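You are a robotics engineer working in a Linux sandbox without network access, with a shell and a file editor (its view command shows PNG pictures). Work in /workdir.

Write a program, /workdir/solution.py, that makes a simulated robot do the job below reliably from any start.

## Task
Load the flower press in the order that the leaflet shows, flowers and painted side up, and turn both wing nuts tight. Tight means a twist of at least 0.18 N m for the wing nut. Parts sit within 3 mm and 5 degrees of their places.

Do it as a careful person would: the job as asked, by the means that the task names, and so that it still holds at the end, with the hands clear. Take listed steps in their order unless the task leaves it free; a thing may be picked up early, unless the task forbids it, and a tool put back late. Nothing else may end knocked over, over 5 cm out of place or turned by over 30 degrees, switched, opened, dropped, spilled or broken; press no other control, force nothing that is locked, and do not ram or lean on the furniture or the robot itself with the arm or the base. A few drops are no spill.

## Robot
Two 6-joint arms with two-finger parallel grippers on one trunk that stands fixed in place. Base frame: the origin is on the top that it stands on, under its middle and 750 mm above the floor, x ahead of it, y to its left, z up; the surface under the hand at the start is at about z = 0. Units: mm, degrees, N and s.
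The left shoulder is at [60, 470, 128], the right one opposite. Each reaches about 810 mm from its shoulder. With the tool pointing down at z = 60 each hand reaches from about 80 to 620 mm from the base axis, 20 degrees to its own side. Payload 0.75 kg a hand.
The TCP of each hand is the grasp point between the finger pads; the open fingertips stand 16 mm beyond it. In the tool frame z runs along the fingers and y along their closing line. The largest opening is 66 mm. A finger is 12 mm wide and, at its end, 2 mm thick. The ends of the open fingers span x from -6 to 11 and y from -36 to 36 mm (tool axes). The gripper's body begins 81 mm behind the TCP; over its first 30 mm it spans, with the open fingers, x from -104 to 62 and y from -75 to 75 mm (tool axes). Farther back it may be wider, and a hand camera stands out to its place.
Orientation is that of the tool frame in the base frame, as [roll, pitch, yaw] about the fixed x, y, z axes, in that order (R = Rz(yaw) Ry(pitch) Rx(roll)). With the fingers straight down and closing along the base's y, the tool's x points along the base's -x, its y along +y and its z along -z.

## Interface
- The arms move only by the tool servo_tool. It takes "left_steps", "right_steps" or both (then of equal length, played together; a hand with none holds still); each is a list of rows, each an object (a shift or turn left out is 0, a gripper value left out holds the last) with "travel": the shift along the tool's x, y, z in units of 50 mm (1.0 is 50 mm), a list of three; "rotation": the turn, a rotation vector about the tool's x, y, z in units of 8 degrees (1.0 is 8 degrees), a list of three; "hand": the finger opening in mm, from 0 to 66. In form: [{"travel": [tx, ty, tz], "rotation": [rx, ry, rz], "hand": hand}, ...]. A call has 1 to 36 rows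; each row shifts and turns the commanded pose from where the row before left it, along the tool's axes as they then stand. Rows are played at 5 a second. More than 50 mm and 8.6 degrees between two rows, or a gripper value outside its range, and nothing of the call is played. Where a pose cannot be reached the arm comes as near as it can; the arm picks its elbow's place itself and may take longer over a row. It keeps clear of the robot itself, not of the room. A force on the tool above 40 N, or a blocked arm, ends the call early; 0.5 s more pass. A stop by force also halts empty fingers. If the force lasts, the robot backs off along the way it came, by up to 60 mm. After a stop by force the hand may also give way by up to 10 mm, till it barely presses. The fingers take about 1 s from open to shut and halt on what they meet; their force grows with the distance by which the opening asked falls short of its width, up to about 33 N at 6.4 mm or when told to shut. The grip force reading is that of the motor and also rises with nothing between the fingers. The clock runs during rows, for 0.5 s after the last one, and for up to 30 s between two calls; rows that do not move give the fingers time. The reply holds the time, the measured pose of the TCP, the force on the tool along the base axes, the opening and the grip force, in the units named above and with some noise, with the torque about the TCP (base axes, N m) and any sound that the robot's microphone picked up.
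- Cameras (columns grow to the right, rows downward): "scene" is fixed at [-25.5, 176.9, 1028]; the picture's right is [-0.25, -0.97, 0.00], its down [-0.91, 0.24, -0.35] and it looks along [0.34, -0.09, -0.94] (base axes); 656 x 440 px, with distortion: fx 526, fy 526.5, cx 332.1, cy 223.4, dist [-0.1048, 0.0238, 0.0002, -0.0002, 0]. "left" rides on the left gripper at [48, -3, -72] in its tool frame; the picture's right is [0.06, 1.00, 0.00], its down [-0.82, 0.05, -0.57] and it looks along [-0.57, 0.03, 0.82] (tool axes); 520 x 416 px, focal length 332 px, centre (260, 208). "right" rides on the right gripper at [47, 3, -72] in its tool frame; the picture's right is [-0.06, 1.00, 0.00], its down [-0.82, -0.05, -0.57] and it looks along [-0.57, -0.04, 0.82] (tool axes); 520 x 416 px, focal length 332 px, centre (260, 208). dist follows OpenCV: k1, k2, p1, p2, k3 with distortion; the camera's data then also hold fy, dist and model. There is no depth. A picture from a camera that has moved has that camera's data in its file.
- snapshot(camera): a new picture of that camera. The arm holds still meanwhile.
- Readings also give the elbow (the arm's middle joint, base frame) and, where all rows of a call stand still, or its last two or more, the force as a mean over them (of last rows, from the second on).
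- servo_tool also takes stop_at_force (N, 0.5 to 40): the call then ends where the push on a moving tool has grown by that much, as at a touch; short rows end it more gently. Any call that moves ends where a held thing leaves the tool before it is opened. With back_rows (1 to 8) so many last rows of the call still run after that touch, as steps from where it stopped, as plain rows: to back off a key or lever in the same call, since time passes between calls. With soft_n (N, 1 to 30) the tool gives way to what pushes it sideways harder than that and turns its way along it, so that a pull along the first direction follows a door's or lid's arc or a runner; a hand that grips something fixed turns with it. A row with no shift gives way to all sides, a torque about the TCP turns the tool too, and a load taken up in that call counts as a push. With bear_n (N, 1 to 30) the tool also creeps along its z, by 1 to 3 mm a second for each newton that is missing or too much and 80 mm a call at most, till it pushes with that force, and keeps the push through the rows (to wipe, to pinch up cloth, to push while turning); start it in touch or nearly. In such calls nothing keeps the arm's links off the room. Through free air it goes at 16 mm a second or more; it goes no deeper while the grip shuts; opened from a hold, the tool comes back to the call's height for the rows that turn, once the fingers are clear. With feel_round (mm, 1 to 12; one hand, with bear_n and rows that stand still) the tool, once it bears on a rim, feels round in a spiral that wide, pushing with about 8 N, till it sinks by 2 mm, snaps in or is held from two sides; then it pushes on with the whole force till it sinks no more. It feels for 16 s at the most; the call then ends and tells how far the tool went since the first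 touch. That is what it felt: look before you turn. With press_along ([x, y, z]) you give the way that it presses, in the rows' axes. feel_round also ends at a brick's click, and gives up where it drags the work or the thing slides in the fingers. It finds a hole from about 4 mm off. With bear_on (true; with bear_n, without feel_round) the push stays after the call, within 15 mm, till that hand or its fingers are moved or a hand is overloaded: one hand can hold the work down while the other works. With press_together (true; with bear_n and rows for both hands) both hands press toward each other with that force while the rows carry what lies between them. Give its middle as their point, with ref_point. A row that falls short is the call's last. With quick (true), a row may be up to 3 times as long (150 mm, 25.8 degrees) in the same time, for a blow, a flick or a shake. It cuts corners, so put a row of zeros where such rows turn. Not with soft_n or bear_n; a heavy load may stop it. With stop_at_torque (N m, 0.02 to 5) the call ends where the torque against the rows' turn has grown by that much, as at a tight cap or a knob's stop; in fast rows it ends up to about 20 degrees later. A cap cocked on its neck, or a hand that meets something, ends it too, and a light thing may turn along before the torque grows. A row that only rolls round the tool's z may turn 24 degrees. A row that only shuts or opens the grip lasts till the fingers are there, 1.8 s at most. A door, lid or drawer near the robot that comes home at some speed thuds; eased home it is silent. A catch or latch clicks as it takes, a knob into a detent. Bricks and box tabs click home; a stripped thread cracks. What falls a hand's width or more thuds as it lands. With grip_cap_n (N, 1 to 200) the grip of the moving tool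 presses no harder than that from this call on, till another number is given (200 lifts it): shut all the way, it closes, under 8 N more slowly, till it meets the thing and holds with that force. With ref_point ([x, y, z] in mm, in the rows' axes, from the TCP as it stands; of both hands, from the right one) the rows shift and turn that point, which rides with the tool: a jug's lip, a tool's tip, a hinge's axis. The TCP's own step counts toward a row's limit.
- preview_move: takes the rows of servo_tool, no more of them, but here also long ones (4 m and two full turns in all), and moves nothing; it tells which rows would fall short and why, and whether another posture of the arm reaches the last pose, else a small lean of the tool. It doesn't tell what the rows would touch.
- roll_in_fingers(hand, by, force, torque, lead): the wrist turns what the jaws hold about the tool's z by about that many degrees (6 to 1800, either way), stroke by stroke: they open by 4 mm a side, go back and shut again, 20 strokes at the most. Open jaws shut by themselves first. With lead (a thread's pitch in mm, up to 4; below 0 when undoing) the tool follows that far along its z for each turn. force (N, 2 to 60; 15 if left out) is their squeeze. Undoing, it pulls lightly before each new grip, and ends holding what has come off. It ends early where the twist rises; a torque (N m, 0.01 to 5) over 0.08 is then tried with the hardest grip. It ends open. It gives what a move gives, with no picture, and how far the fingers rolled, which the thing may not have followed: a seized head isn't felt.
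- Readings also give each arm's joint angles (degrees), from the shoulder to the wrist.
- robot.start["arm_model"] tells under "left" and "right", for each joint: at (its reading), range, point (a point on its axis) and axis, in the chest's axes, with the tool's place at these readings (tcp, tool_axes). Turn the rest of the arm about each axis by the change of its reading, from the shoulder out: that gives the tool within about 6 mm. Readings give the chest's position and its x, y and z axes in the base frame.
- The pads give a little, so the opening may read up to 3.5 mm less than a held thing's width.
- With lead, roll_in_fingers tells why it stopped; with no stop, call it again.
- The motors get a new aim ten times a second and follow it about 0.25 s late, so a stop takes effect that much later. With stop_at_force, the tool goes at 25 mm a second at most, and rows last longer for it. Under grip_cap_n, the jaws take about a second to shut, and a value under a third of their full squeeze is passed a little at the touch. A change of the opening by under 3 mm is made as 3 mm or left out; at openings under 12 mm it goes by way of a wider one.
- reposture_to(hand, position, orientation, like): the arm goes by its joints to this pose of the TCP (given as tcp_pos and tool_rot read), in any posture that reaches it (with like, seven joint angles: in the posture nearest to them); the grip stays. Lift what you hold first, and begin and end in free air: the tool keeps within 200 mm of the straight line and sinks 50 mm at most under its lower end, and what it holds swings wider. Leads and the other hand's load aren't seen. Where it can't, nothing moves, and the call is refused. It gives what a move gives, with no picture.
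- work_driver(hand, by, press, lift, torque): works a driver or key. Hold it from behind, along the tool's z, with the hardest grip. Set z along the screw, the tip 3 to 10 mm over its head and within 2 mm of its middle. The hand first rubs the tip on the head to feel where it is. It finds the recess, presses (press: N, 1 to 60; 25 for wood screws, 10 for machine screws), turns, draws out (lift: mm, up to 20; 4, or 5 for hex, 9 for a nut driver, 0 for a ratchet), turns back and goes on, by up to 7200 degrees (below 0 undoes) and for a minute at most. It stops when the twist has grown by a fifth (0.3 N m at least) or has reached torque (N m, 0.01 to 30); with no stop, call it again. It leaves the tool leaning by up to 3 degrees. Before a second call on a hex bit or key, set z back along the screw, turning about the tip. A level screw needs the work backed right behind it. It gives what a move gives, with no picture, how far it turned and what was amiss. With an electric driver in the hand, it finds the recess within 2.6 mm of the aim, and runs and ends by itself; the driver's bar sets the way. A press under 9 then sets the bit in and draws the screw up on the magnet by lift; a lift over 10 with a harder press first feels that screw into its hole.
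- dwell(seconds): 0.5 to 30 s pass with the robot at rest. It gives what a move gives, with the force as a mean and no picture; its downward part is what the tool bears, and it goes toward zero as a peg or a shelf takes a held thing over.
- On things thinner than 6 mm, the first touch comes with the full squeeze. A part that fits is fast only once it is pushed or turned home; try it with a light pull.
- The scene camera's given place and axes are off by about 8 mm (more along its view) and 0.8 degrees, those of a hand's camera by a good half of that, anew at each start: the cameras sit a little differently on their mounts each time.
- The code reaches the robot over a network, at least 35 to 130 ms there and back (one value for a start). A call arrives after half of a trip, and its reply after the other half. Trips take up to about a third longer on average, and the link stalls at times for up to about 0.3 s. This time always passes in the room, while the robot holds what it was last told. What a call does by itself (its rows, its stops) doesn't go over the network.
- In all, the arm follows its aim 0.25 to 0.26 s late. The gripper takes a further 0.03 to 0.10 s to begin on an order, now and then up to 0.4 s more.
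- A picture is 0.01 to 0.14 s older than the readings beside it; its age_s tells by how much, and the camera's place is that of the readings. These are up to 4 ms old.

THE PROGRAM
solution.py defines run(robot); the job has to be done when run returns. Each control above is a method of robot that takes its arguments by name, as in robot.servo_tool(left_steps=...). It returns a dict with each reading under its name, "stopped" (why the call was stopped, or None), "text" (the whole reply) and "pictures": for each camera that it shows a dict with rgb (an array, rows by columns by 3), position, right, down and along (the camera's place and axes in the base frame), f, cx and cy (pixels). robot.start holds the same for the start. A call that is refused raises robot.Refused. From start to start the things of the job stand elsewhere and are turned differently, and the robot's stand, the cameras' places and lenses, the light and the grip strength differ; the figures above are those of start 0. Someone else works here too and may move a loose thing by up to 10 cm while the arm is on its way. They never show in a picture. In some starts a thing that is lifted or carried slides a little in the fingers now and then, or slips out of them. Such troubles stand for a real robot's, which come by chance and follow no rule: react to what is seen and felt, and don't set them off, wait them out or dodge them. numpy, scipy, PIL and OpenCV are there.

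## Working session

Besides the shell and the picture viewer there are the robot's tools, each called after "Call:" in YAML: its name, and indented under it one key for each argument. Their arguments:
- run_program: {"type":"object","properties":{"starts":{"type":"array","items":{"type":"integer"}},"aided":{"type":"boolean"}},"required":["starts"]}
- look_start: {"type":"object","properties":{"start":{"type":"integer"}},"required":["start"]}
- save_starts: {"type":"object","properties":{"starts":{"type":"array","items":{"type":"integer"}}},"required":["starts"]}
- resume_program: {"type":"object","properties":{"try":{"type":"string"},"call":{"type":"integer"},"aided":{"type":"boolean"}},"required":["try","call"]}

Start 0 reads:
time_s: 0.0
left_tcp_pos: [308.8, 170.8, 232.1]
left_tool_rot: [179.3, -0.5, 179.7]
left_wrist_force: [0.4, 0.7, -0.3]
left_wrist_torque: [-0.01, 0.0, -0.02]
left_gripper_width: 66.1
left_finger_force: 0.0
left_joint angles: [50.3, 6.4, 0.0, 81.3, 0.0, 93.2, 50.0]
left_elbow: [118.8, 398.9, 420.0]
right_tcp_pos: [321.3, -146.2, 232.6]
right_tool_rot: [-179.5, -0.4, -179.6]
right_wrist_force: [0.4, -0.3, 0.2]
right_wrist_torque: [-0.02, 0.0, 0.01]
right_gripper_width: 66.1
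right_finger_force: 0.1
right_joint angles: [51.1, 11.7, 0.0, 73.9, 0.1, 95.1, 50.7]
right_elbow: [135.2, -377.1, 410.0]
chest position: [-0.0, -0.2, 128.1]
chest axes: [[1.0, 0.0, 0.0], [0.0, 1.0, 0.0], [0.0, 0.0, 1.0]]
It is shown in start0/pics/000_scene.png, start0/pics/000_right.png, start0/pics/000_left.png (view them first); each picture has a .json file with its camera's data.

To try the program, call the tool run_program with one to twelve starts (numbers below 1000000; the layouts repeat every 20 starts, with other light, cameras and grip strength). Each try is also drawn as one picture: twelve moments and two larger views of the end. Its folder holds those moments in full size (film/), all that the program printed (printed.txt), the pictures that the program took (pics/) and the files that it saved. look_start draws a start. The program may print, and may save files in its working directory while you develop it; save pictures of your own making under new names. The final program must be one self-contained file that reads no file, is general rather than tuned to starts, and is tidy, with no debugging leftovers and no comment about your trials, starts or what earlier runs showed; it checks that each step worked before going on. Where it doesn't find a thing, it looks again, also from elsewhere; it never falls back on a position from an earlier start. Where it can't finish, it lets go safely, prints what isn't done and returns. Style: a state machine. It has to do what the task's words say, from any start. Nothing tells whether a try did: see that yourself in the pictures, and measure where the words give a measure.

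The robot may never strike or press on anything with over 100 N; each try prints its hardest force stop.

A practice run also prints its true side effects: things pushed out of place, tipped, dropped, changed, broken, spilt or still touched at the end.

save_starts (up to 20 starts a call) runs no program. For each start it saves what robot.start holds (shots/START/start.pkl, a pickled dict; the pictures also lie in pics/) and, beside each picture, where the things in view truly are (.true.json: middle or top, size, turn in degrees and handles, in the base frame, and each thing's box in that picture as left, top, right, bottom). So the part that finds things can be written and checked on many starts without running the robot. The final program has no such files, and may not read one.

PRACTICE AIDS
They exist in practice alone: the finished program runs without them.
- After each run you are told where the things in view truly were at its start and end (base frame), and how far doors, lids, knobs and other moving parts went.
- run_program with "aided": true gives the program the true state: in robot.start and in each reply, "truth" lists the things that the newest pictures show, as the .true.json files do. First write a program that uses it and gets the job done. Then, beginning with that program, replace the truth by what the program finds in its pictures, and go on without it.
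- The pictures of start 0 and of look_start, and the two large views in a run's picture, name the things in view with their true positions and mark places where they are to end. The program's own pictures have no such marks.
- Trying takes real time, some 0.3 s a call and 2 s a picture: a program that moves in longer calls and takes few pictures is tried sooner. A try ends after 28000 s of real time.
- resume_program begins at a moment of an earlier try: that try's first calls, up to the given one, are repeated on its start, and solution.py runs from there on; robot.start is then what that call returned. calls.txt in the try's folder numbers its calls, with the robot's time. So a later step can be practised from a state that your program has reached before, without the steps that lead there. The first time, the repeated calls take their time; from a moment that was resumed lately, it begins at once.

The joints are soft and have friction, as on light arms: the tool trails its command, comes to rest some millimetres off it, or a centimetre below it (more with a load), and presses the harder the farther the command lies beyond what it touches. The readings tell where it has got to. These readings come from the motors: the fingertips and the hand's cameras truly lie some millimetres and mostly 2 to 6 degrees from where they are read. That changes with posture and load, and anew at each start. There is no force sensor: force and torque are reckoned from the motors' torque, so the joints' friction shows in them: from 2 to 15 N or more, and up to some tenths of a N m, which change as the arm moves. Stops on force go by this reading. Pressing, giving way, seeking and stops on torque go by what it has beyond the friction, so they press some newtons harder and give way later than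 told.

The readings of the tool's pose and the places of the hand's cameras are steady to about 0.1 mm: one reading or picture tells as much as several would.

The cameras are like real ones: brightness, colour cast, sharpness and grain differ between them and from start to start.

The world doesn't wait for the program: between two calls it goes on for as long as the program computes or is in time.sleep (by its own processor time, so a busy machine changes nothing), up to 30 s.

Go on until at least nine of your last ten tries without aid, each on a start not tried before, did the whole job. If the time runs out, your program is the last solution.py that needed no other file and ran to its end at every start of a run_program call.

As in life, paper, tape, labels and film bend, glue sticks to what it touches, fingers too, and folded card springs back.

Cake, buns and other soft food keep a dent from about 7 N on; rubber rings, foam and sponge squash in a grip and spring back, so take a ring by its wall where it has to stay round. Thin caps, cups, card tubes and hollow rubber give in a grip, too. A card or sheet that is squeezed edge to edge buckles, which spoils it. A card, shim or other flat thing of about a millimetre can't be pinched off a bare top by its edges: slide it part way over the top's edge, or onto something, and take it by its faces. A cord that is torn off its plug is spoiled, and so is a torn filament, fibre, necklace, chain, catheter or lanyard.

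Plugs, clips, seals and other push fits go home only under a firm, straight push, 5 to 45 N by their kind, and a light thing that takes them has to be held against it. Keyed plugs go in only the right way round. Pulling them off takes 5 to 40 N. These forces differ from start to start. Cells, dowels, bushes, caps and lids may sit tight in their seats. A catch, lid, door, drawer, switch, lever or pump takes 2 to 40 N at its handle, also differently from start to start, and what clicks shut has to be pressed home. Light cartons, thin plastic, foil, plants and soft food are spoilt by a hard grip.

```bash
cd /workdir; ls -laR . | head -50; cat start0/pics/*.json; nproc; free -g; python3 -c "import cv2, scipy, numpy; print(cv2.__version__, scipy.__version__, numpy.__version__)"; pip list 2>/dev/null
```

```text
.:
total 16
drwxr-xr-x  4 agent agent 4096 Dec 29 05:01 .
drwxr-xr-x 22 root  root  4096 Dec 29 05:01 ..
drwxr-xr-x  2 agent agent 4096 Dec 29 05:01 pics
drwxr-xr-x  3 agent agent 4096 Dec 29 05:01 start0

./pics:
total 8
drwxr-xr-x 2 agent agent 4096 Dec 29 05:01 .
drwxr-xr-x 4 agent agent 4096 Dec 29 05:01 ..

./start0:
total 12
drwxr-xr-x 3 agent agent 4096 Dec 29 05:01 .
drwxr-xr-x 4 agent agent 4096 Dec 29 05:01 ..
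drwxr-xr-x 2 agent agent 4096 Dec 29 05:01 pics

./start0/pics:
total 1064
drwxr-xr-x 2 agent agent   4096 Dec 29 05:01 .
drwxr-xr-x 3 agent agent   4096 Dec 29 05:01 ..
-rw-r--r-- 1 agent agent    194 Jan  1  1970 000_left.json
-rw-r--r-- 1 agent agent 310113 Jan  1  1970 000_left.png
-rw-r--r-- 1 agent agent    196 Jan  1  1970 000_right.json
-rw-r--r-- 1 agent agent 324391 Jan  1  1970 000_right.png
-rw-r--r-- 1 agent agent    276 Jan  1  1970 000_scene.json
-rw-r--r-- 1 agent agent 428415 Jan  1  1970 000_scene.png
{"position": [261.9, 167.5, 305.0], "right": [-0.055, 0.9984, 0.0122], "down": [0.8224, 0.0383, 0.5676], "along": [0.5662, 0.0412, -0.8232], "f": 332.0, "cx": 260.0, "cy": 208.0, "age_s": 0.089}{"position": [274.1, -142.4, 304.2], "right": [0.0534, 0.9985, -0.0104], "down": [0.822, -0.0381, 0.5683], "along": [0.5671, -0.039, -0.8227], "f": 332.0, "cx": 260.0, "cy": 208.0, "age_s": 0.081}{"position": [-25.5, 176.9, 1028.0], "right": [-0.2518, -0.9678, 0.0], "down": [-0.9056, 0.2356, -0.3527], "along": [0.3413, -0.0888, -0.9357], "f": 526.0, "cx": 332.1, "cy": 223.4, "fy": 526.5, "dist": [-0.1048, 0.0238, 0.0002, -0.0002, 0], "model": "radial", "age_s": 0.103}2
               total        used        free      shared  buff/cache   available
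Mem:               3           0           3           0           0           3
Swap:              0           0           0
4.12.0 1.16.1 2.3.5
```

View /workdir/start0/pics/000_scene.png

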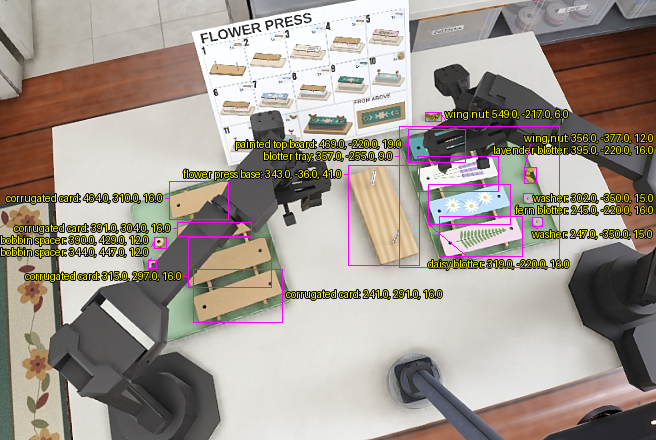

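View /workdir/start0/pics/000_right.png

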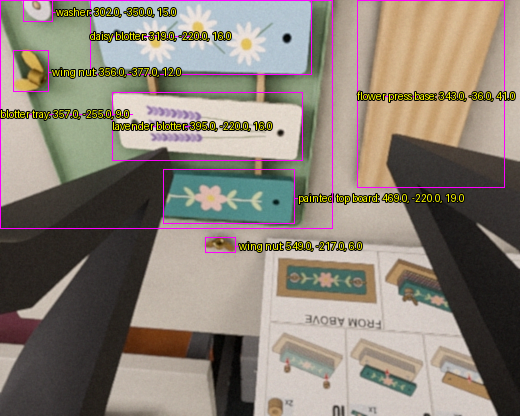

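View /workdir/start0/pics/000_left.png

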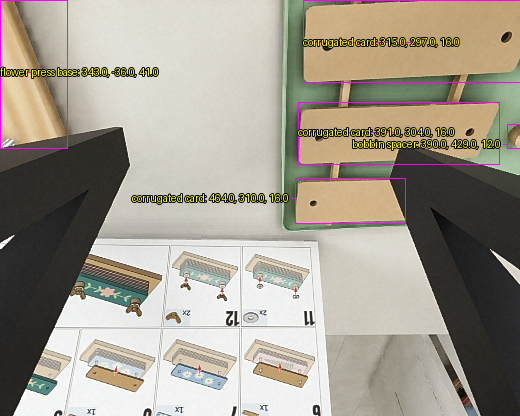

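Call:
save_starts:
  starts: [0,1,2,3,4,5,6,7,8,9,10,11,12,13,14,15,16,17,18,19]

```text
shots/0: start.pkl, pics/000_scene.true.json, pics/000_right.true.json, pics/000_left.true.json
shots/1: start.pkl, pics/000_scene.true.json, pics/000_right.true.json, pics/000_left.true.json
shots/2: start.pkl, pics/000_scene.true.json, pics/000_right.true.json, pics/000_left.true.json
shots/3: start.pkl, pics/000_scene.true.json, pics/000_right.true.json, pics/000_left.true.json
shots/4: start.pkl, pics/000_scene.true.json, pics/000_right.true.json, pics/000_left.true.json
shots/5: start.pkl, pics/000_scene.true.json, pics/000_right.true.json, pics/000_left.true.json
shots/6: start.pkl, pics/000_scene.true.json, pics/000_right.true.json, pics/000_left.true.json
shots/7: start.pkl, pics/000_scene.true.json, pics/000_right.true.json, pics/000_left.true.json
shots/8: start.pkl, pics/000_scene.true.json, pics/000_right.true.json, pics/000_left.true.json
shots/9: start.pkl, pics/000_scene.true.json, pics/000_right.true.json, pics/000_left.true.json
shots/10: start.pkl, pics/000_scene.true.json, pics/000_right.true.json, pics/000_left.true.json
shots/11: start.pkl, pics/000_scene.true.json, pics/000_right.true.json, pics/000_left.true.json
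shots/12: start.pkl, pics/000_scene.true.json, pics/000_right.true.json, pics/000_left.true.json
shots/13: start.pkl, pics/000_scene.true.json, pics/000_right.true.json, pics/000_left.true.json
shots/14: start.pkl, pics/000_scene.true.json, pics/000_right.true.json, pics/000_left.true.json
shots/15: start.pkl, pics/000_scene.true.json, pics/000_right.true.json, pics/000_left.true.json
shots/16: start.pkl, pics/000_scene.true.json, pics/000_right.true.json, pics/000_left.true.json
shots/17: start.pkl, pics/000_scene.true.json, pics/000_right.true.json, pics/000_left.true.json
shots/18: start.pkl, pics/000_scene.true.json, pics/000_right.true.json, pics/000_left.true.json
shots/19: start.pkl, pics/000_scene.true.json, pics/000_right.true.json, pics/000_left.true.json
```

```bash
cd /workdir; ls -R shots/0; cat shots/0/pics/000_scene.true.json; echo; python3 -c "
import pickle
d=pickle.load(open('shots/0/start.pkl','rb'))
for k,v in d.items():
    if k=='pictures':
        for c,p in v.items(): print(c,{a:(b if a!='rgb' else b.shape) for a,b in p.items()})
    else: print(k,repr(v))
"
```

```text
shots/0:
pics
start.pkl

shots/0/pics:
000_left.json
000_left.png
000_left.true.json
000_right.json
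000_right.png
000_right.true.json
000_scene.json
000_scene.png
000_scene.true.json
{"time_s": 0.0, "things": [{"name": "flower press base", "centre": [343.0, -36.0, 41.0], "size": [210.0, 84.0, 81.0], "yaw": 4.0, "tilt": 0, "foot_top_z": [0.0, 81.0], "box": [348, 165, 419, 265]}, {"name": "corrugated card", "centre": [241.0, 291.0, 16.0], "size": [170.0, 52.0, 4.0], "yaw": -84.0, "tilt": 0, "foot_top_z": [14.0, 18.0], "box": [193, 269, 282, 322]}, {"name": "lavender blotter", "centre": [395.0, -220.0, 16.0], "size": [170.0, 52.0, 4.0], "yaw": -91.0, "tilt": 0, "foot_top_z": [14.0, 18.0], "box": [417, 156, 498, 191]}, {"name": "corrugated card", "centre": [315.0, 297.0, 16.0], "size": [170.0, 52.0, 4.0], "yaw": -85.0, "tilt": 0, "foot_top_z": [14.0, 18.0], "box": [188, 237, 271, 287]}, {"name": "fern blotter", "centre": [245.0, -220.0, 16.0], "size": [170.0, 52.0, 4.0], "yaw": -90.0, "tilt": 0, "foot_top_z": [14.0, 18.0], "box": [439, 216, 522, 256]}, {"name": "corrugated card", "centre": [391.0, 304.0, 16.0], "size": [170.0, 52.0, 4.0], "yaw": -86.0, "tilt": 0, "foot_top_z": [14.0, 18.0], "box": [177, 222, 251, 236]}, {"name": "daisy blotter", "centre": [319.0, -220.0, 16.0], "size": [170.0, 52.0, 4.0], "yaw": -89.0, "tilt": 0, "foot_top_z": [14.0, 18.0], "box": [428, 184, 510, 224]}, {"name": "corrugated card", "centre": [464.0, 310.0, 16.0], "size": [170.0, 52.0, 4.0], "yaw": -87.0, "tilt": 0, "foot_top_z": [14.0, 18.0], "box": [169, 181, 228, 219]}, {"name": "painted top board", "centre": [469.0, -220.0, 19.0], "size": [170.0, 52.0, 10.0], "yaw": -90.0, "tilt": 0, "foot_top_z": [14.0, 24.0], "box": [408, 129, 465, 162]}, {"name": "bobbin spacer", "centre": [344.0, 447.0, 12.0], "size": [20.0, 20.0, 13.0], "yaw": -91.0, "tilt": 0, "foot_top_z": [5.0, 18.0], "box": [148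, 260, 156, 268]}, {"name": "washer", "centre": [247.0, -350.0, 15.0], "size": [22.0, 22.0, 2.0], "yaw": -90.0, "tilt": 0, "foot_top_z": [14.0, 16.0], "box": [532, 217, 542, 226]}, {"name": "bobbin spacer", "centre": [390.0, 429.0, 12.0], "size": [20.0, 20.0, 13.0], "yaw": 105.0, "tilt": 0, "foot_top_z": [5.0, 18.0], "box": [154, 237, 166, 248]}, {"name": "washer", "centre": [302.0, -350.0, 15.0], "size": [22.0, 22.0, 2.0], "yaw": -90.0, "tilt": 0, "foot_top_z": [14.0, 16.0], "box": [523, 193, 533, 203]}, {"name": "wing nut", "centre": [356.0, -377.0, 12.0], "size": [37.0, 14.0, 20.0], "yaw": -28.0, "tilt": 90, "foot_top_z": [0.0, 24.0], "box": [524, 167, 536, 183]}, {"name": "wing nut", "centre": [549.0, -217.0, 6.0], "size": [37.0, 14.0, 20.0], "yaw": 83.0, "tilt": 114, "foot_top_z": [-5.0, 16.0], "box": [425, 112, 441, 121]}, {"name": "blotter tray", "centre": [357.0, -255.0, 9.0], "size": [270.0, 310.0, 17.0], "yaw": -90.0, "tilt": 0, "foot_top_z": [0.0, 17.0], "box": [399, 126, 559, 267]}]}
stopped None
text 'time_s: 0.0\nleft_tcp_pos: [308.8, 170.8, 232.1]\nleft_tool_rot: [179.3, -0.5, 179.7]\nleft_wrist_force: [0.4, 0.7, -0.3]\nleft_wrist_torque: [-0.01, 0.0, -0.02]\nleft_gripper_width: 66.1\nleft_finger_force: 0.0\nleft_joint angles: [50.3, 6.4, 0.0, 81.3, 0.0, 93.2, 50.0]\nleft_elbow: [118.8, 398.9, 420.0]\nright_tcp_pos: [321.3, -146.2, 232.6]\nright_tool_rot: [-179.5, -0.4, -179.6]\nright_wrist_force: [0.4, -0.3, 0.2]\nright_wrist_torque: [-0.02, 0.0, 0.01]\nright_gripper_width: 66.1\nright_finger_force: 0.1\nright_joint angles: [51.1, 11.7, 0.0, 73.9, 0.1, 95.1, 50.7]\nright_elbow: [135.2, -377.1, 410.0]\nchest position: [-0.0, -0.2, 128.1]\nchest axes: [[1.0, 0.0, 0.0], [0.0, 1.0, 0.0], [0.0, 0.0, 1.0]]'
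time_s 0.0
left_tcp_pos [308.8, 170.8, 232.1]
left_tool_rot [179.3, -0.5, 179.7]
left_wrist_force [0.4, 0.7, -0.3]
left_wrist_torque [-0.01, 0.0, -0.02]
left_gripper_width 66.1
left_finger_force 0.0
left_joint angles [50.3, 6.4, 0.0, 81.3, 0.0, 93.2, 50.0]
left_elbow [118.8, 398.9, 420.0]
right_tcp_pos [321.3, -146.2, 232.6]
right_tool_rot [-179.5, -0.4, -179.6]
right_wrist_force [0.4, -0.3, 0.2]
right_wrist_torque [-0.02, 0.0, 0.01]
right_gripper_width 66.1
right_finger_force 0.1
right_joint angles [51.1, 11.7, 0.0, 73.9, 0.1, 95.1, 50.7]
right_elbow [135.2, -377.1, 410.0]
chest position [-0.0, -0.2, 128.1]
chest axes [[1.0, 0.0, 0.0], [0.0, 1.0, 0.0], [0.0, 0.0, 1.0]]
scene {'position': array([ -25.5,  176.9, 1028. ]), 'right': array([-0.2518, -0.9678,  0.    ]), 'down': array([-0.9056,  0.2356, -0.3527]), 'along': array([ 0.3413, -0.0888, -0.9357]), 'f': 526.0, 'cx': 332.1, 'cy': 223.4, 'fy': 526.5, 'dist': array([-0.1048,  0.0238,  0.0002, -0.0002,  0.    ]), 'model': 'radial', 'age_s': 0.103, 'rgb': (440, 656, 3)}
right {'position': array([ 274.1, -142.4,  304.2]), 'right': array([ 0.0534,  0.9985, -0.0104]), 'down': array([ 0.822 , -0.0381,  0.5683]), 'along': array([ 0.5671, -0.039 , -0.8227]), 'f': 332.0, 'cx': 260.0, 'cy': 208.0, 'age_s': 0.081, 'rgb': (416, 520, 3)}
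left {'position': array([261.9, 167.5, 305. ]), 'right': array([-0.055 ,  0.9984,  0.0122]), 'down': array([0.8224, 0.0383, 0.5676]), 'along': array([ 0.5662,  0.0412, -0.8232]), 'f': 332.0, 'cx': 260.0, 'cy': 208.0, 'age_s': 0.089, 'rgb': (416, 520, 3)}
arm_model {'left': {'at': [50.28, 6.38, 0.0, 81.31, -0.02, 93.2, 49.97], 'range': [[-175.0, 175.0], [-104.0, 70.0], [0.0, 0.0], [2.0, 178.0], [-175.0, 175.0], [-105.0, 126.0], [-175.0, 175.0]], 'point': [[60.0, 470.0, -48.0], [60.0, 470.0, 0.0], [60.0, 470.0, 0.0], [119.1, 398.8, 291.6], [246.8, 245.1, 299.6], [310.7, 168.3, 303.7], [309.7, 169.6, 198.9]], 'axis': [[0.0, 0.0, -1.0], [0.7692, 0.639, 0.0], [0.0, 0.0, 0.0], [0.7692, 0.639, 0.0], [-0.6385, 0.7686, -0.0403], [0.7692, 0.639, 0.0004], [0.0096, -0.0122, 0.9999]], 'slides': [False, False, False, False, False, False, False], 'tcp': [308.8, 170.7, 103.9], 'tool_axes': [[-1.0, 0.0046, 0.0088], [0.0047, 0.9999, 0.0121], [-0.0088, 0.0122, -0.9999]]}, 'right': {'at': [51.09, 11.75, 0.0, 73.9, 0.05, 95.05, 50.69], 'range': [[-175.0, 175.0], [-104.0, 70.0], [0.0, 0.0], [2.0, 178.0], [-175.0, 175.0], [-105.0, 126.0], [-175.0, 175.0]], 'point': [[60.0, -470.0, -48.0], [60.0, -470.0, 0.0], [60.0, -470.0, 0.0], [135.0, -377.1, 281.6], [260.3, -221.9, 296.8], [322.9, -144.4, 304.4], [322.0, -145.3, 199.6]], 'axis': [[0.0, 0.0, 1.0], [-0.7781, 0.6282, 0.0], [0.0, 0.0, 0.0], [-0.7781, 0.6282, 0.0], [0.6264, 0.7758, 0.0758], [-0.7781, 0.6281, 0.0009], [-0.0085, -0.009, -0.9999]], 'slides': [False, False, False, False, False, False, False], 'tcp': [321.3, -146.1, 104.6], 'tool_axes': [[-1.0, -0.0062, 0.0077], [-0.0063, 0.9999, -0.009], [-0.0077, -0.009, -0.9999]]}}
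```

```bash
cd /workdir; mkdir -p v; python3 -c "
import cv2, numpy as np
for g in range(5):
    ims=[cv2.imread(f'shots/{i}/pics/000_scene.png') for i in range(g*4,g*4+4)]
    cv2.imwrite(f'v/sc{g}.png',np.vstack([np.hstack(ims[:2]),np.hstack(ims[2:])]))
"
```

```text
(no output)
```

View /workdir/v/sc0.png

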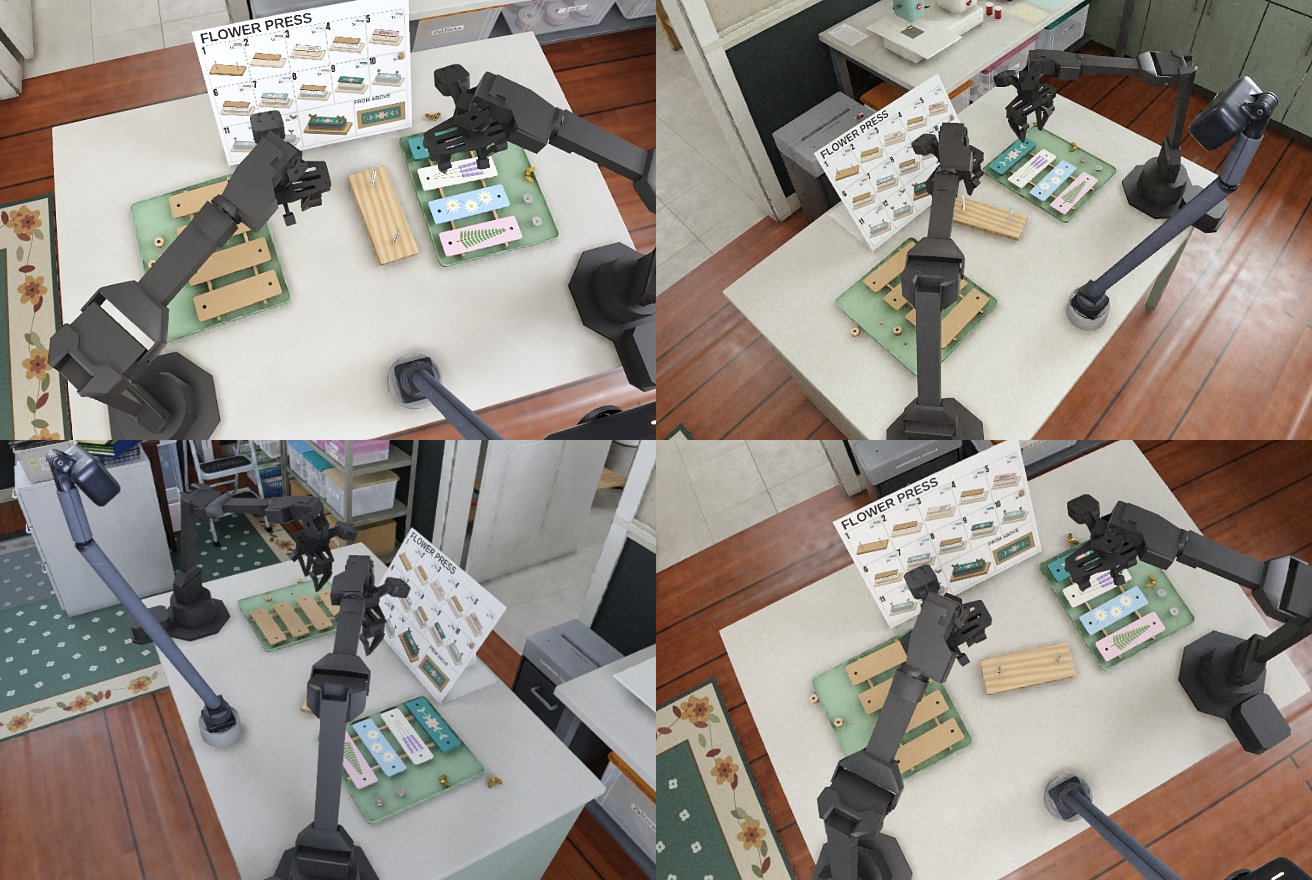

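View /workdir/v/sc1.png

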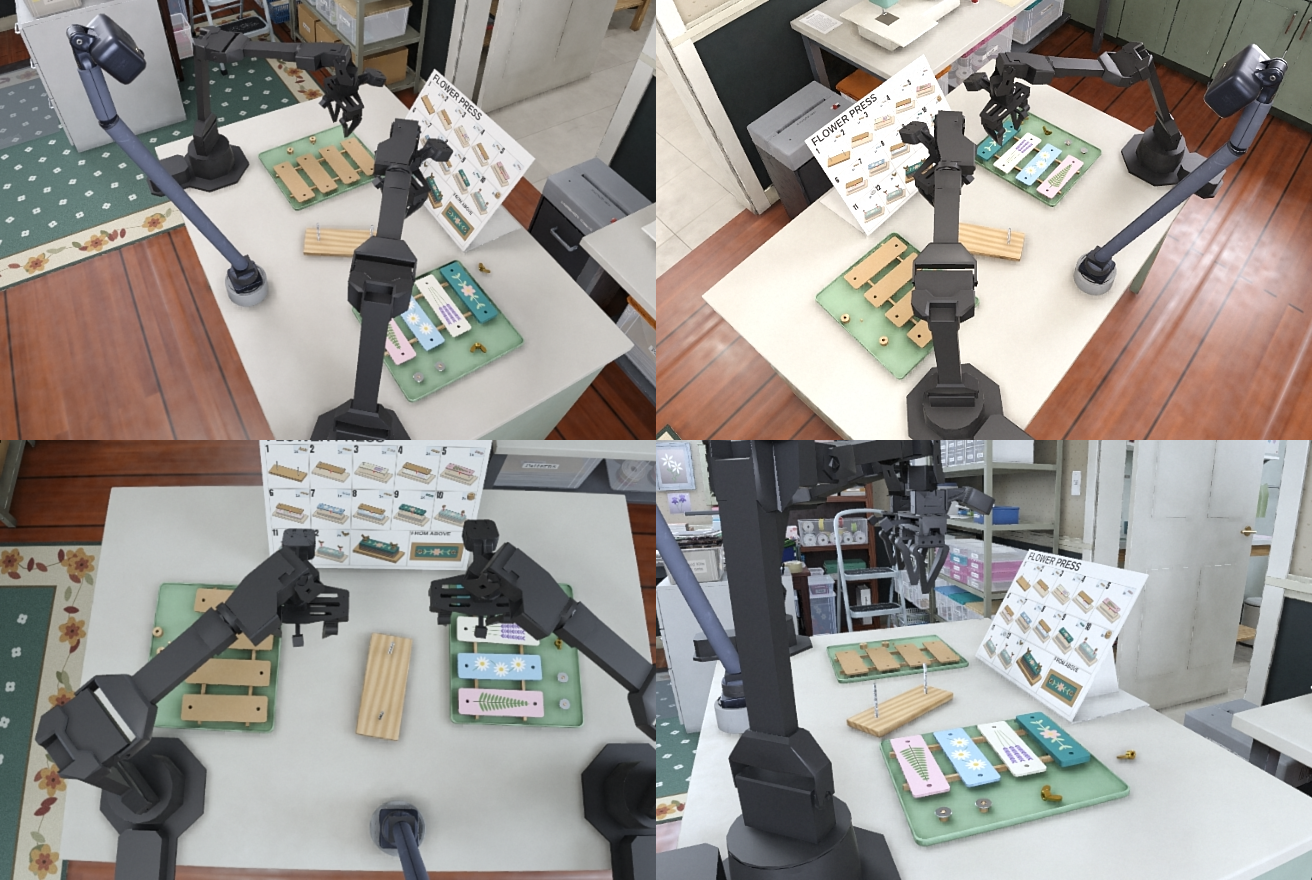

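View /workdir/v/sc2.png

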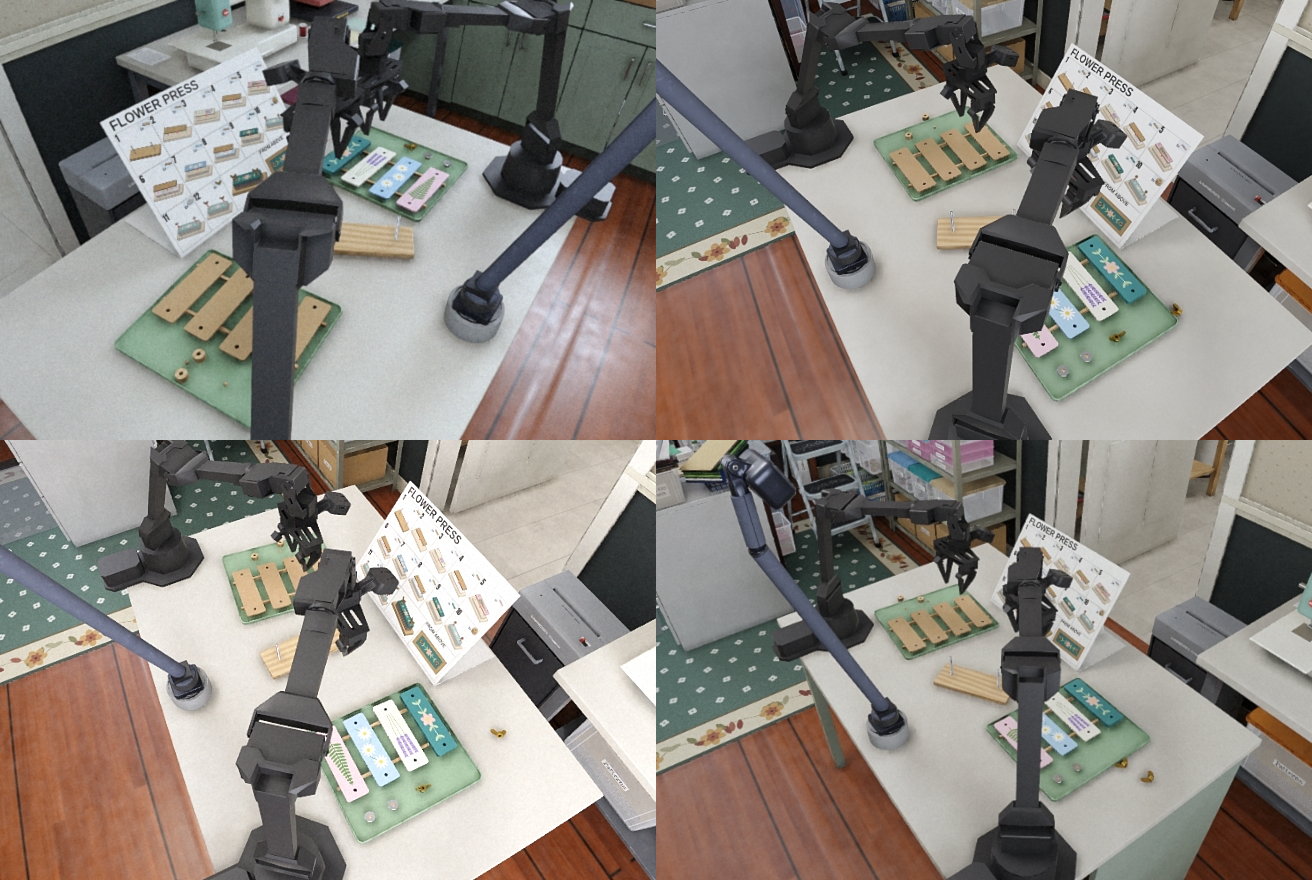

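View /workdir/v/sc3.png

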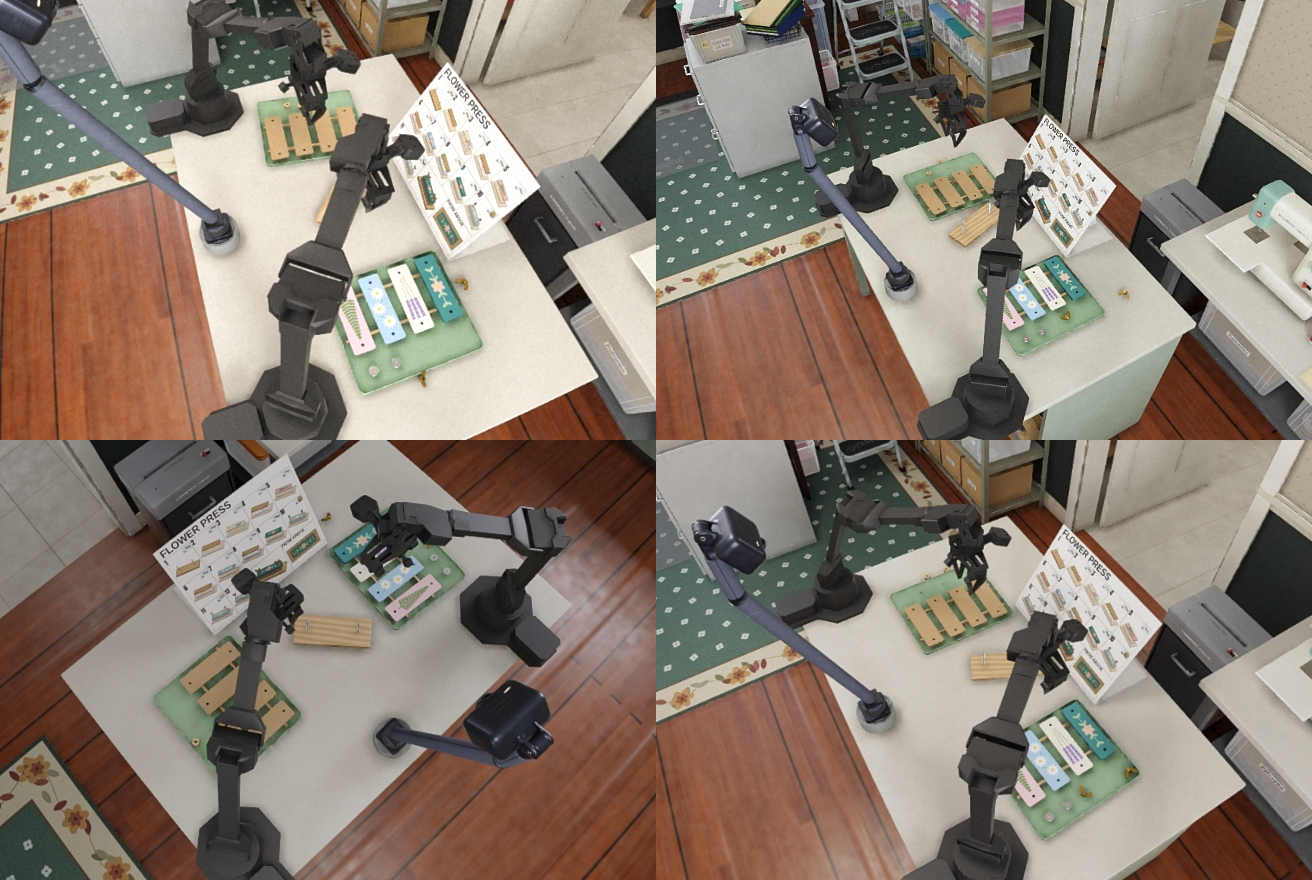

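View /workdir/v/sc4.png

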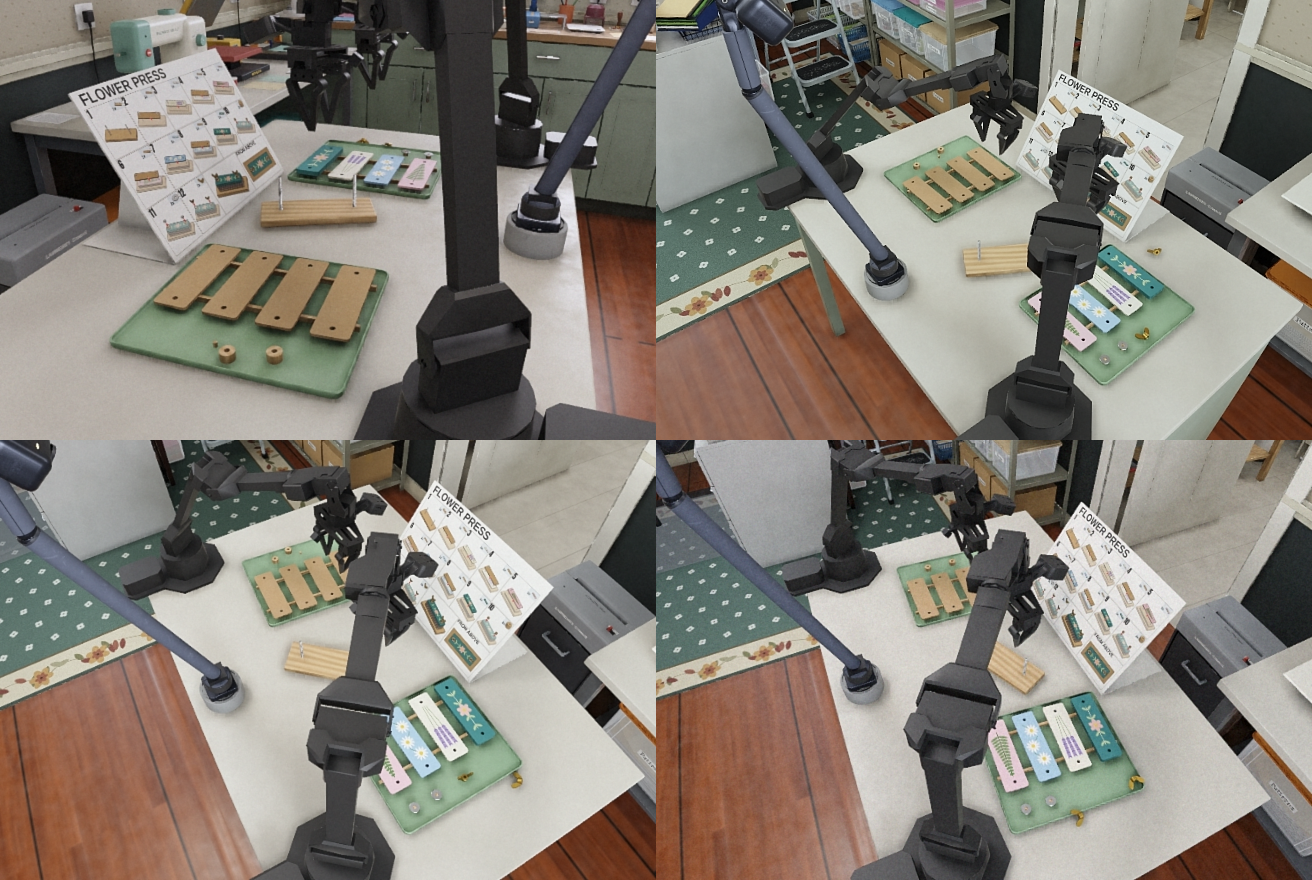

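```bash
cd /workdir; python3 -c "
import json,glob,pickle
for i in range(20):
    seen={}
    for c in ['scene','left','right']:
        for t in json.load(open(f'shots/{i}/pics/000_{c}.true.json'))['things']:
            seen[(t['name'],tuple(t['centre']))]=t
    d=pickle.load(open(f'shots/{i}/start.pkl','rb'))
    print('--',i,d['left_tcp_pos'],d['right_tcp_pos'],d['chest position'],d['arm_model']['left']['point'][1], d['pictures']['left']['f'],d['pictures']['right']['f'], list(d['pictures']['left'].keys())[7:])
    s=''
    for k in sorted(seen):
        t=seen[k]
        if t['name'] in('corrugated card',): continue
        s+=f\"{t['name'].split()[0][:4]}{t['name'].split()[-1][:3]}{[int(x) for x in t['centre']]}y{int(t['yaw'])}\"+(f\"t{t['tilt']}\" if t['tilt'] else '')+' '
    print(s.replace(', ',','))
"
```

```text
-- 0 [308.8, 170.8, 232.1] [321.3, -146.2, 232.6] [-0.0, -0.2, 128.1] [60.0, 470.0, 0.0] 332.0 332.0 ['age_s', 'rgb']
blottra[357,-255,9]y-90 bobbspa[344,447,12]y-91 bobbspa[390,429,12]y105 daisblo[319,-220,16]y-89 fernblo[245,-220,16]y-90 flowbas[343,-36,41]y4 laveblo[395,-220,16]y-91 painboa[469,-220,19]y-90 washwas[247,-350,15]y-90 washwas[302,-350,15]y-90 wingnut[356,-377,12]y-28t90 wingnut[549,-217,6]y83t114 
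-- 1 [343.9, 75.8, 230.8] [356.3, -217.0, 232.2] [0.1, -0.1, 128.0] [60.0, 470.0, 0.0] 332.0 332.0 ['age_s', 'rgb']
blottra[351,-328,9]y-90 bobbspa[310,334,12]y-9 bobbspa[386,401,7]y44 cardtra[334,249,7]y-91 daisblo[313,-293,16]y-89 fernblo[239,-293,16]y-90 flowbas[374,-65,41]y-160 laveblo[389,-293,16]y-91 painboa[463,-293,19]y-90 washwas[241,-423,15]y-90 washwas[296,-423,15]y-90 wingnut[349,-449,12]y108t90 
-- 2 [319.2, 151.9, 262.0] [340.7, -87.4, 231.2] [-0.0, 0.1, 128.0] [60.0, 470.0, 0.0] 332.0 332.0 ['age_s', 'rgb']
blottra[357,-255,9]y-90 bobbspa[297,450,12]y-90 bobbspa[429,502,7]y-131 daisblo[319,-220,16]y-89 fernblo[245,-220,16]y-90 flowbas[304,21,41]y-134 laveblo[395,-220,16]y-91 painboa[469,-220,19]y-90 washwas[247,-350,15]y-90 washwas[302,-350,15]y-90 wingnut[406,-367,12]y71t90 wingnut[509,-419,6]y-5t114 
-- 3 [342.5, 86.1, 262.2] [346.6, -232.2, 233.0] [0.1, -0.1, 128.1] [60.0, 470.0, 0.0] 332.0 332.0 ['age_s', 'rgb']
blottra[357,-355,9]y-90 bobbspa[386,370,12]y-90 bobbspa[465,400,7]y-47 daisblo[319,-320,16]y-89 fernblo[245,-320,16]y-90 flowbas[294,-68,41]y74 laveblo[395,-320,16]y-91 painboa[469,-320,19]y-90 washwas[247,-450,15]y-90 washwas[302,-450,15]y-90 wingnut[340,-445,12]y135t90 wingnut[533,-335,6]y9t114 
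-- 4 [361.6, 208.8, 232.6] [331.1, -121.5, 257.3] [0.1, -0.0, 127.9] [60.0, 470.0, 0.0] 332.0 332.0 ['age_s', 'rgb']
bobbspa[293,418,12]y-88 bobbspa[377,435,12]y113 cardtra[357,326,7]y-88 daisblo[316,-258,16]y-89 fernblo[242,-258,16]y-90 flowbas[277,19,41]y-30 laveblo[392,-258,16]y-91 painboa[466,-257,19]y-90 washwas[245,-388,15]y-90 washwas[300,-388,15]y-90 wingnut[402,-389,12]y-28t90 wingnut[551,-210,6]y99t114 
-- 5 [292.4, 199.2, 297.2] [343.3, -81.1, 230.7] [-0.0, 0.1, 128.0] [60.0, 470.0, 0.0] 332.0 332.0 ['age_s', 'rgb']
blottra[357,-255,9]y-90 bobbspa[290,449,12]y-94 bobbspa[401,465,12]y-4 cardtra[343,350,7]y-94 daisblo[319,-220,16]y-89 fernblo[245,-220,16]y-90 flowbas[285,87,41]y-153 laveblo[395,-220,16]y-91 painboa[469,-220,19]y-90 washwas[247,-350,15]y-90 washwas[302,-350,15]y-90 wingnut[377,-348,15]y-10 
-- 6 [310.8, 167.3, 232.3] [337.9, -99.7, 231.6] [-0.1, 0.0, 127.9] [60.0, 470.0, 0.0] 332.0 332.0 ['age_s', 'rgb']
blottra[352,-249,9]y-92 bobbspa[336,476,12]y67 bobbspa[379,490,12]y179 daisblo[315,-213,16]y-91 fernblo[241,-211,16]y-92 flowbas[274,21,41]y-9 laveblo[390,-215,16]y-93 painboa[464,-217,19]y-92 washwas[239,-341,15]y-92 washwas[294,-342,15]y-92 wingnut[369,-342,15]y-12 wingnut[556,-272,6]y-34t114 
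-- 7 [334.9, 110.3, 265.3] [294.8, -194.7, 272.8] [0.0, -0.0, 128.1] [60.0, 470.0, 0.0] 332.0 332.0 ['age_s', 'rgb']
bobbspa[287,350,12]y-91 bobbspa[344,340,12]y164 cardtra[346,254,7]y-91 daisblo[320,-294,16]y-92 fernblo[246,-290,16]y-93 flowbas[282,-72,41]y-148 laveblo[396,-298,16]y-94 painboa[470,-302,19]y-93 washwas[242,-420,15]y-93 washwas[297,-423,15]y-93 wingnut[390,-436,12]y94t90 wingnut[567,-385,6]y-172t114 
-- 8 [281.0, 65.2, 272.7] [321.8, -144.0, 232.0] [0.1, 0.0, 127.9] [60.0, 470.0, 0.0] 332.0 332.0 ['age_s', 'rgb']
blottra[357,-305,9]y-90 bobbspa[328,390,12]y-39 bobbspa[332,348,12]y-63 cardtra[334,271,7]y-83 daisblo[319,-270,16]y-89 fernblo[245,-270,16]y-90 flowbas[270,-50,41]y-148 laveblo[395,-270,16]y-91 painboa[469,-270,19]y-90 washwas[247,-400,15]y-90 washwas[302,-400,15]y-90 wingnut[358,-415,12]y44t90 
-- 9 [344.8, 74.5, 231.0] [353.2, -222.5, 232.3] [0.1, 0.1, 128.0] [60.0, 470.0, 0.0] 332.0 332.0 ['age_s', 'rgb']
blottra[359,-331,9]y-91 bobbspa[294,340,12]y-89 bobbspa[374,400,7]y81 daisblo[322,-296,16]y-90 fernblo[248,-295,16]y-91 flowbas[295,-61,41]y151 laveblo[398,-297,16]y-92 painboa[472,-298,19]y-91 washwas[248,-425,15]y-91 washwas[303,-426,15]y-91 wingnut[378,-425,15]y-11 wingnut[527,-444,8]y-152t83 
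-- 10 [341.6, 86.3, 231.2] [315.7, -157.1, 232.5] [0.2, 0.2, 128.1] [60.0, 470.0, 0.0] 332.0 332.0 ['age_s', 'rgb']
bobbspa[298,352,12]y-96 bobbspa[388,370,12]y-41 cardtra[348,252,7]y-96 daisblo[319,-320,16]y-89 fernblo[245,-320,16]y-90 flowbas[295,-10,41]y-177 laveblo[395,-320,16]y-91 painboa[469,-320,19]y-90 washwas[247,-450,15]y-90 washwas[302,-450,15]y-90 wingnut[377,-448,15]y-10 wingnut[609,-418,6]y148t114 
-- 11 [312.1, 163.9, 232.2] [335.5, -107.7, 232.0] [0.1, -0.2, 127.9] [60.0, 470.0, 0.0] 332.0 332.0 ['age_s', 'rgb']
blottra[357,-255,9]y-90 bobbspa[293,501,7]y178 bobbspa[340,448,12]y4 daisblo[319,-220,16]y-89 fernblo[245,-220,16]y-90 flowbas[269,21,41]y122 laveblo[395,-220,16]y-91 painboa[469,-220,19]y-90 washwas[247,-350,15]y-90 washwas[302,-350,15]y-90 wingnut[400,-400,7]y180t104 wingnut[420,-464,7]y-171t90 
-- 12 [275.2, 87.0, 283.9] [325.4, -136.3, 231.8] [-0.1, 0.1, 128.1] [60.0, 470.0, 0.0] 332.0 332.0 ['age_s', 'rgb']
blottra[357,-355,9]y-90 bobbspa[299,399,12]y-98 bobbspa[341,380,12]y-121 daisblo[319,-320,16]y-89 fernblo[245,-320,16]y-90 flowbas[350,10,41]y46 laveblo[395,-320,16]y-91 painboa[469,-320,19]y-90 washwas[247,-450,15]y-90 washwas[302,-450,15]y-90 wingnut[344,-503,12]y-112t19 wingnut[539,-329,7]y-64t90 
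-- 13 [322.6, 266.6, 299.0] [341.2, -90.7, 231.2] [0.1, 0.1, 127.9] [60.0, 470.0, 0.0] 332.0 332.0 ['age_s', 'rgb']
blottra[357,-255,9]y-90 bobbspa[297,450,12]y-90 bobbspa[374,500,7]y-114 daisblo[319,-220,16]y-89 fernblo[245,-220,16]y-90 flowbas[339,128,41]y20 laveblo[395,-220,16]y-91 painboa[469,-220,19]y-90 washwas[247,-350,15]y-90 washwas[302,-350,15]y-90 wingnut[396,-340,12]y-171t90 wingnut[607,-357,6]y-57t114 
-- 14 [348.4, 53.4, 230.7] [278.1, -217.7, 311.1] [0.2, -0.0, 128.0] [60.0, 470.0, 0.0] 332.0 332.0 ['age_s', 'rgb']
bobbspa[335,380,12]y-105 cardtra[354,261,7]y-90 daisblo[315,-323,16]y-93 fernblo[242,-318,16]y-94 flowbas[322,-85,41]y44 laveblo[391,-328,16]y-95 painboa[465,-333,19]y-94 preslea[630,-50,133]y-90 washwas[235,-448,15]y-94 washwas[290,-451,15]y-94 wingnut[330,-481,12]y-99t90 wingnut[598,-316,6]y98t114 
-- 15 [339.0, 96.1, 258.1] [347.0, -230.8, 232.7] [0.1, 0.0, 128.1] [60.0, 470.0, 0.0] 332.0 332.0 ['age_s', 'rgb']
blottra[355,-362,9]y-87 bobbspa[345,402,7]y-113 bobbspa[414,400,7]y70 daisblo[315,-329,16]y-86 fernblo[241,-333,16]y-87 flowbas[391,-31,41]y-24 laveblo[391,-325,16]y-88 painboa[465,-321,19]y-87 washwas[250,-463,15]y-87 washwas[305,-460,15]y-87 wingnut[360,-455,12]y111t90 wingnut[490,-468,12]y3t90 
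-- 16 [324.6, 137.7, 231.9] [323.4, -140.5, 232.0] [-0.1, 0.0, 128.2] [60.0, 470.0, 0.0] 332.0 332.0 ['age_s', 'rgb']
blottra[357,-255,9]y-90 bobbspa[290,411,12]y-87 bobbspa[344,429,12]y9 daisblo[319,-220,16]y-89 fernblo[245,-220,16]y-90 flowbas[386,17,41]y-155 laveblo[395,-220,16]y-91 painboa[469,-220,19]y-90 washwas[247,-350,15]y-90 washwas[302,-350,15]y-90 wingnut[360,-397,9]y124t75 wingnut[425,-405,6]y-176t114 
-- 17 [349.7, 44.9, 230.7] [336.8, -246.9, 233.2] [-0.2, -0.2, 128.0] [60.0, 470.0, 0.0] 332.0 332.0 ['age_s', 'rgb']
blottra[358,-367,9]y-89 bobbspa[291,335,12]y-88 bobbspa[392,358,12]y-123 daisblo[320,-332,16]y-88 fernblo[246,-333,16]y-89 flowbas[270,-114,41]y-30 laveblo[396,-331,16]y-90 painboa[470,-331,19]y-89 washwas[249,-463,15]y-89 washwas[304,-462,15]y-89 wingnut[363,-470,12]y176t90 wingnut[585,-318,6]y150t114 
-- 18 [346.4, 62.8, 230.5] [308.2, -171.3, 261.4] [0.1, 0.0, 128.1] [60.0, 470.0, 0.0] 332.0 332.0 ['age_s', 'rgb']
bobbspa[295,352,12]y-95 bobbspa[346,369,12]y36 cardtra[347,252,7]y-95 daisblo[319,-320,16]y-89 fernblo[245,-320,16]y-90 flowbas[263,-46,41]y-41 laveblo[395,-320,16]y-91 painboa[469,-320,19]y-90 washwas[247,-450,15]y-90 washwas[302,-450,15]y-90 wingnut[377,-448,15]y-10 wingnut[475,-510,6]y-138t114 
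-- 19 [334.4, 111.9, 231.4] [301.2, -184.0, 268.6] [-0.0, -0.1, 128.0] [60.0, 470.0, 0.0] 332.0 332.0 ['age_s', 'rgb']
bobbspa[295,361,12]y-94 bobbspa[375,356,12]y-94 cardtra[349,263,7]y-94 daisblo[315,-319,16]y-95 fernblo[241,-311,16]y-96 flowbas[351,-71,41]y116 laveblo[390,-327,16]y-97 painboa[464,-335,19]y-96 washwas[229,-441,15]y-96 washwas[284,-446,15]y-96 wingnut[321,-498,10]y-88t93 wingnut[474,-485,12]y1t90 
```

```bash
cd /workdir; cat > solution.py <<'EOF'
import numpy as np, time, os, sys
from scipy.spatial.transform import Rotation as Rot

def pose(r,h):
    return np.array(r[h+'_tcp_pos'],float), Rot.from_euler('xyz',r[h+'_tool_rot'],degrees=True).as_matrix()
def rows_to(p,R,p1,R1,step=40,ang=7,hand=None):
    rv=Rot.from_matrix(R.T@R1).as_rotvec(degrees=True)
    n=max(1,int(np.ceil(max(np.linalg.norm(p1-p)/step,np.linalg.norm(rv)/ang))))
    out=[];Rc=R
    for i in range(n):
        row={'travel':(Rc.T@(p1-p)/n/50).tolist(),'rotation':(rv/n/8).tolist()}
        if hand is not None: row['hand']=hand
        out.append(row); Rc=Rc@Rot.from_rotvec(rv/n,degrees=True).as_matrix()
    return out
def down(yaw=0,pitch=0):
    return Rot.from_euler('z',yaw,degrees=True).as_matrix()@Rot.from_euler('y',pitch,degrees=True).as_matrix()@np.diag([-1.,1,-1])
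def run(robot):
    print(os.getcwd(), os.listdir('.'), sys.path, os.path.exists('/workdir/shots'))
    print([a for a in dir(robot) if not a.startswith('_')])
    st={'r':robot.start}
    def go(h,p1,R1,**k):
        p,R=pose(st['r'],h)
        t=time.time()
        r=robot.servo_tool(**{h+'_steps':rows_to(p,R,np.array(p1,float),R1,**k)})
        st['r']=r
        print(h,'aim',p1,np.round(Rot.from_matrix(R1).as_euler('xyz',degrees=True),1),'got',r[h+'_tcp_pos'],r[h+'_tool_rot'],r[h+'_wrist_force'],r['time_s'],r['stopped'],list(r.get('pictures',{})),round(time.time()-t,2))
        return r
    def snap(c):
        t=time.time(); r=robot.snapshot(camera=c); print('snap',c,list(r.keys()),time.time()-t); return r
    r=go('right',[400,-60,230],down(0,-20)); print(r['text']); print({k:type(v) for k,v in r.items()})
    r=snap('right'); print(r['text'])
    for i in range(3):
        r=robot.servo_tool(right_steps=[{}]); st['r']=r; print(r['right_tcp_pos'],r['right_tool_rot'],r['time_s'])
    go('right',[470,-40,200],down(0,-25)); snap('right')
    go('right',[330,-36,140],down(0,20)); snap('right')
    go('right',[270,-36,110],down(0,0)); snap('right')
    go('right',[356,-377,140],down(0,0))
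    go('right',[340,-377,40],down(0,0)); snap('right')
    go('right',[270,-350,40],down(0,0)); snap('right')
    go('right',[500,-217,100],down(0,0))
    go('right',[535,-217,40],down(0,0)); snap('right')
    go('right',[400,-300,200],down(0,20)); snap('right')
    go('left',[340,430,140],down(0,0))
    go('left',[340,430,45],down(0,0)); snap('left')
    go('left',[340,330,180],down(0,20)); snap('left')
EOF
```

```text
(no output)
```

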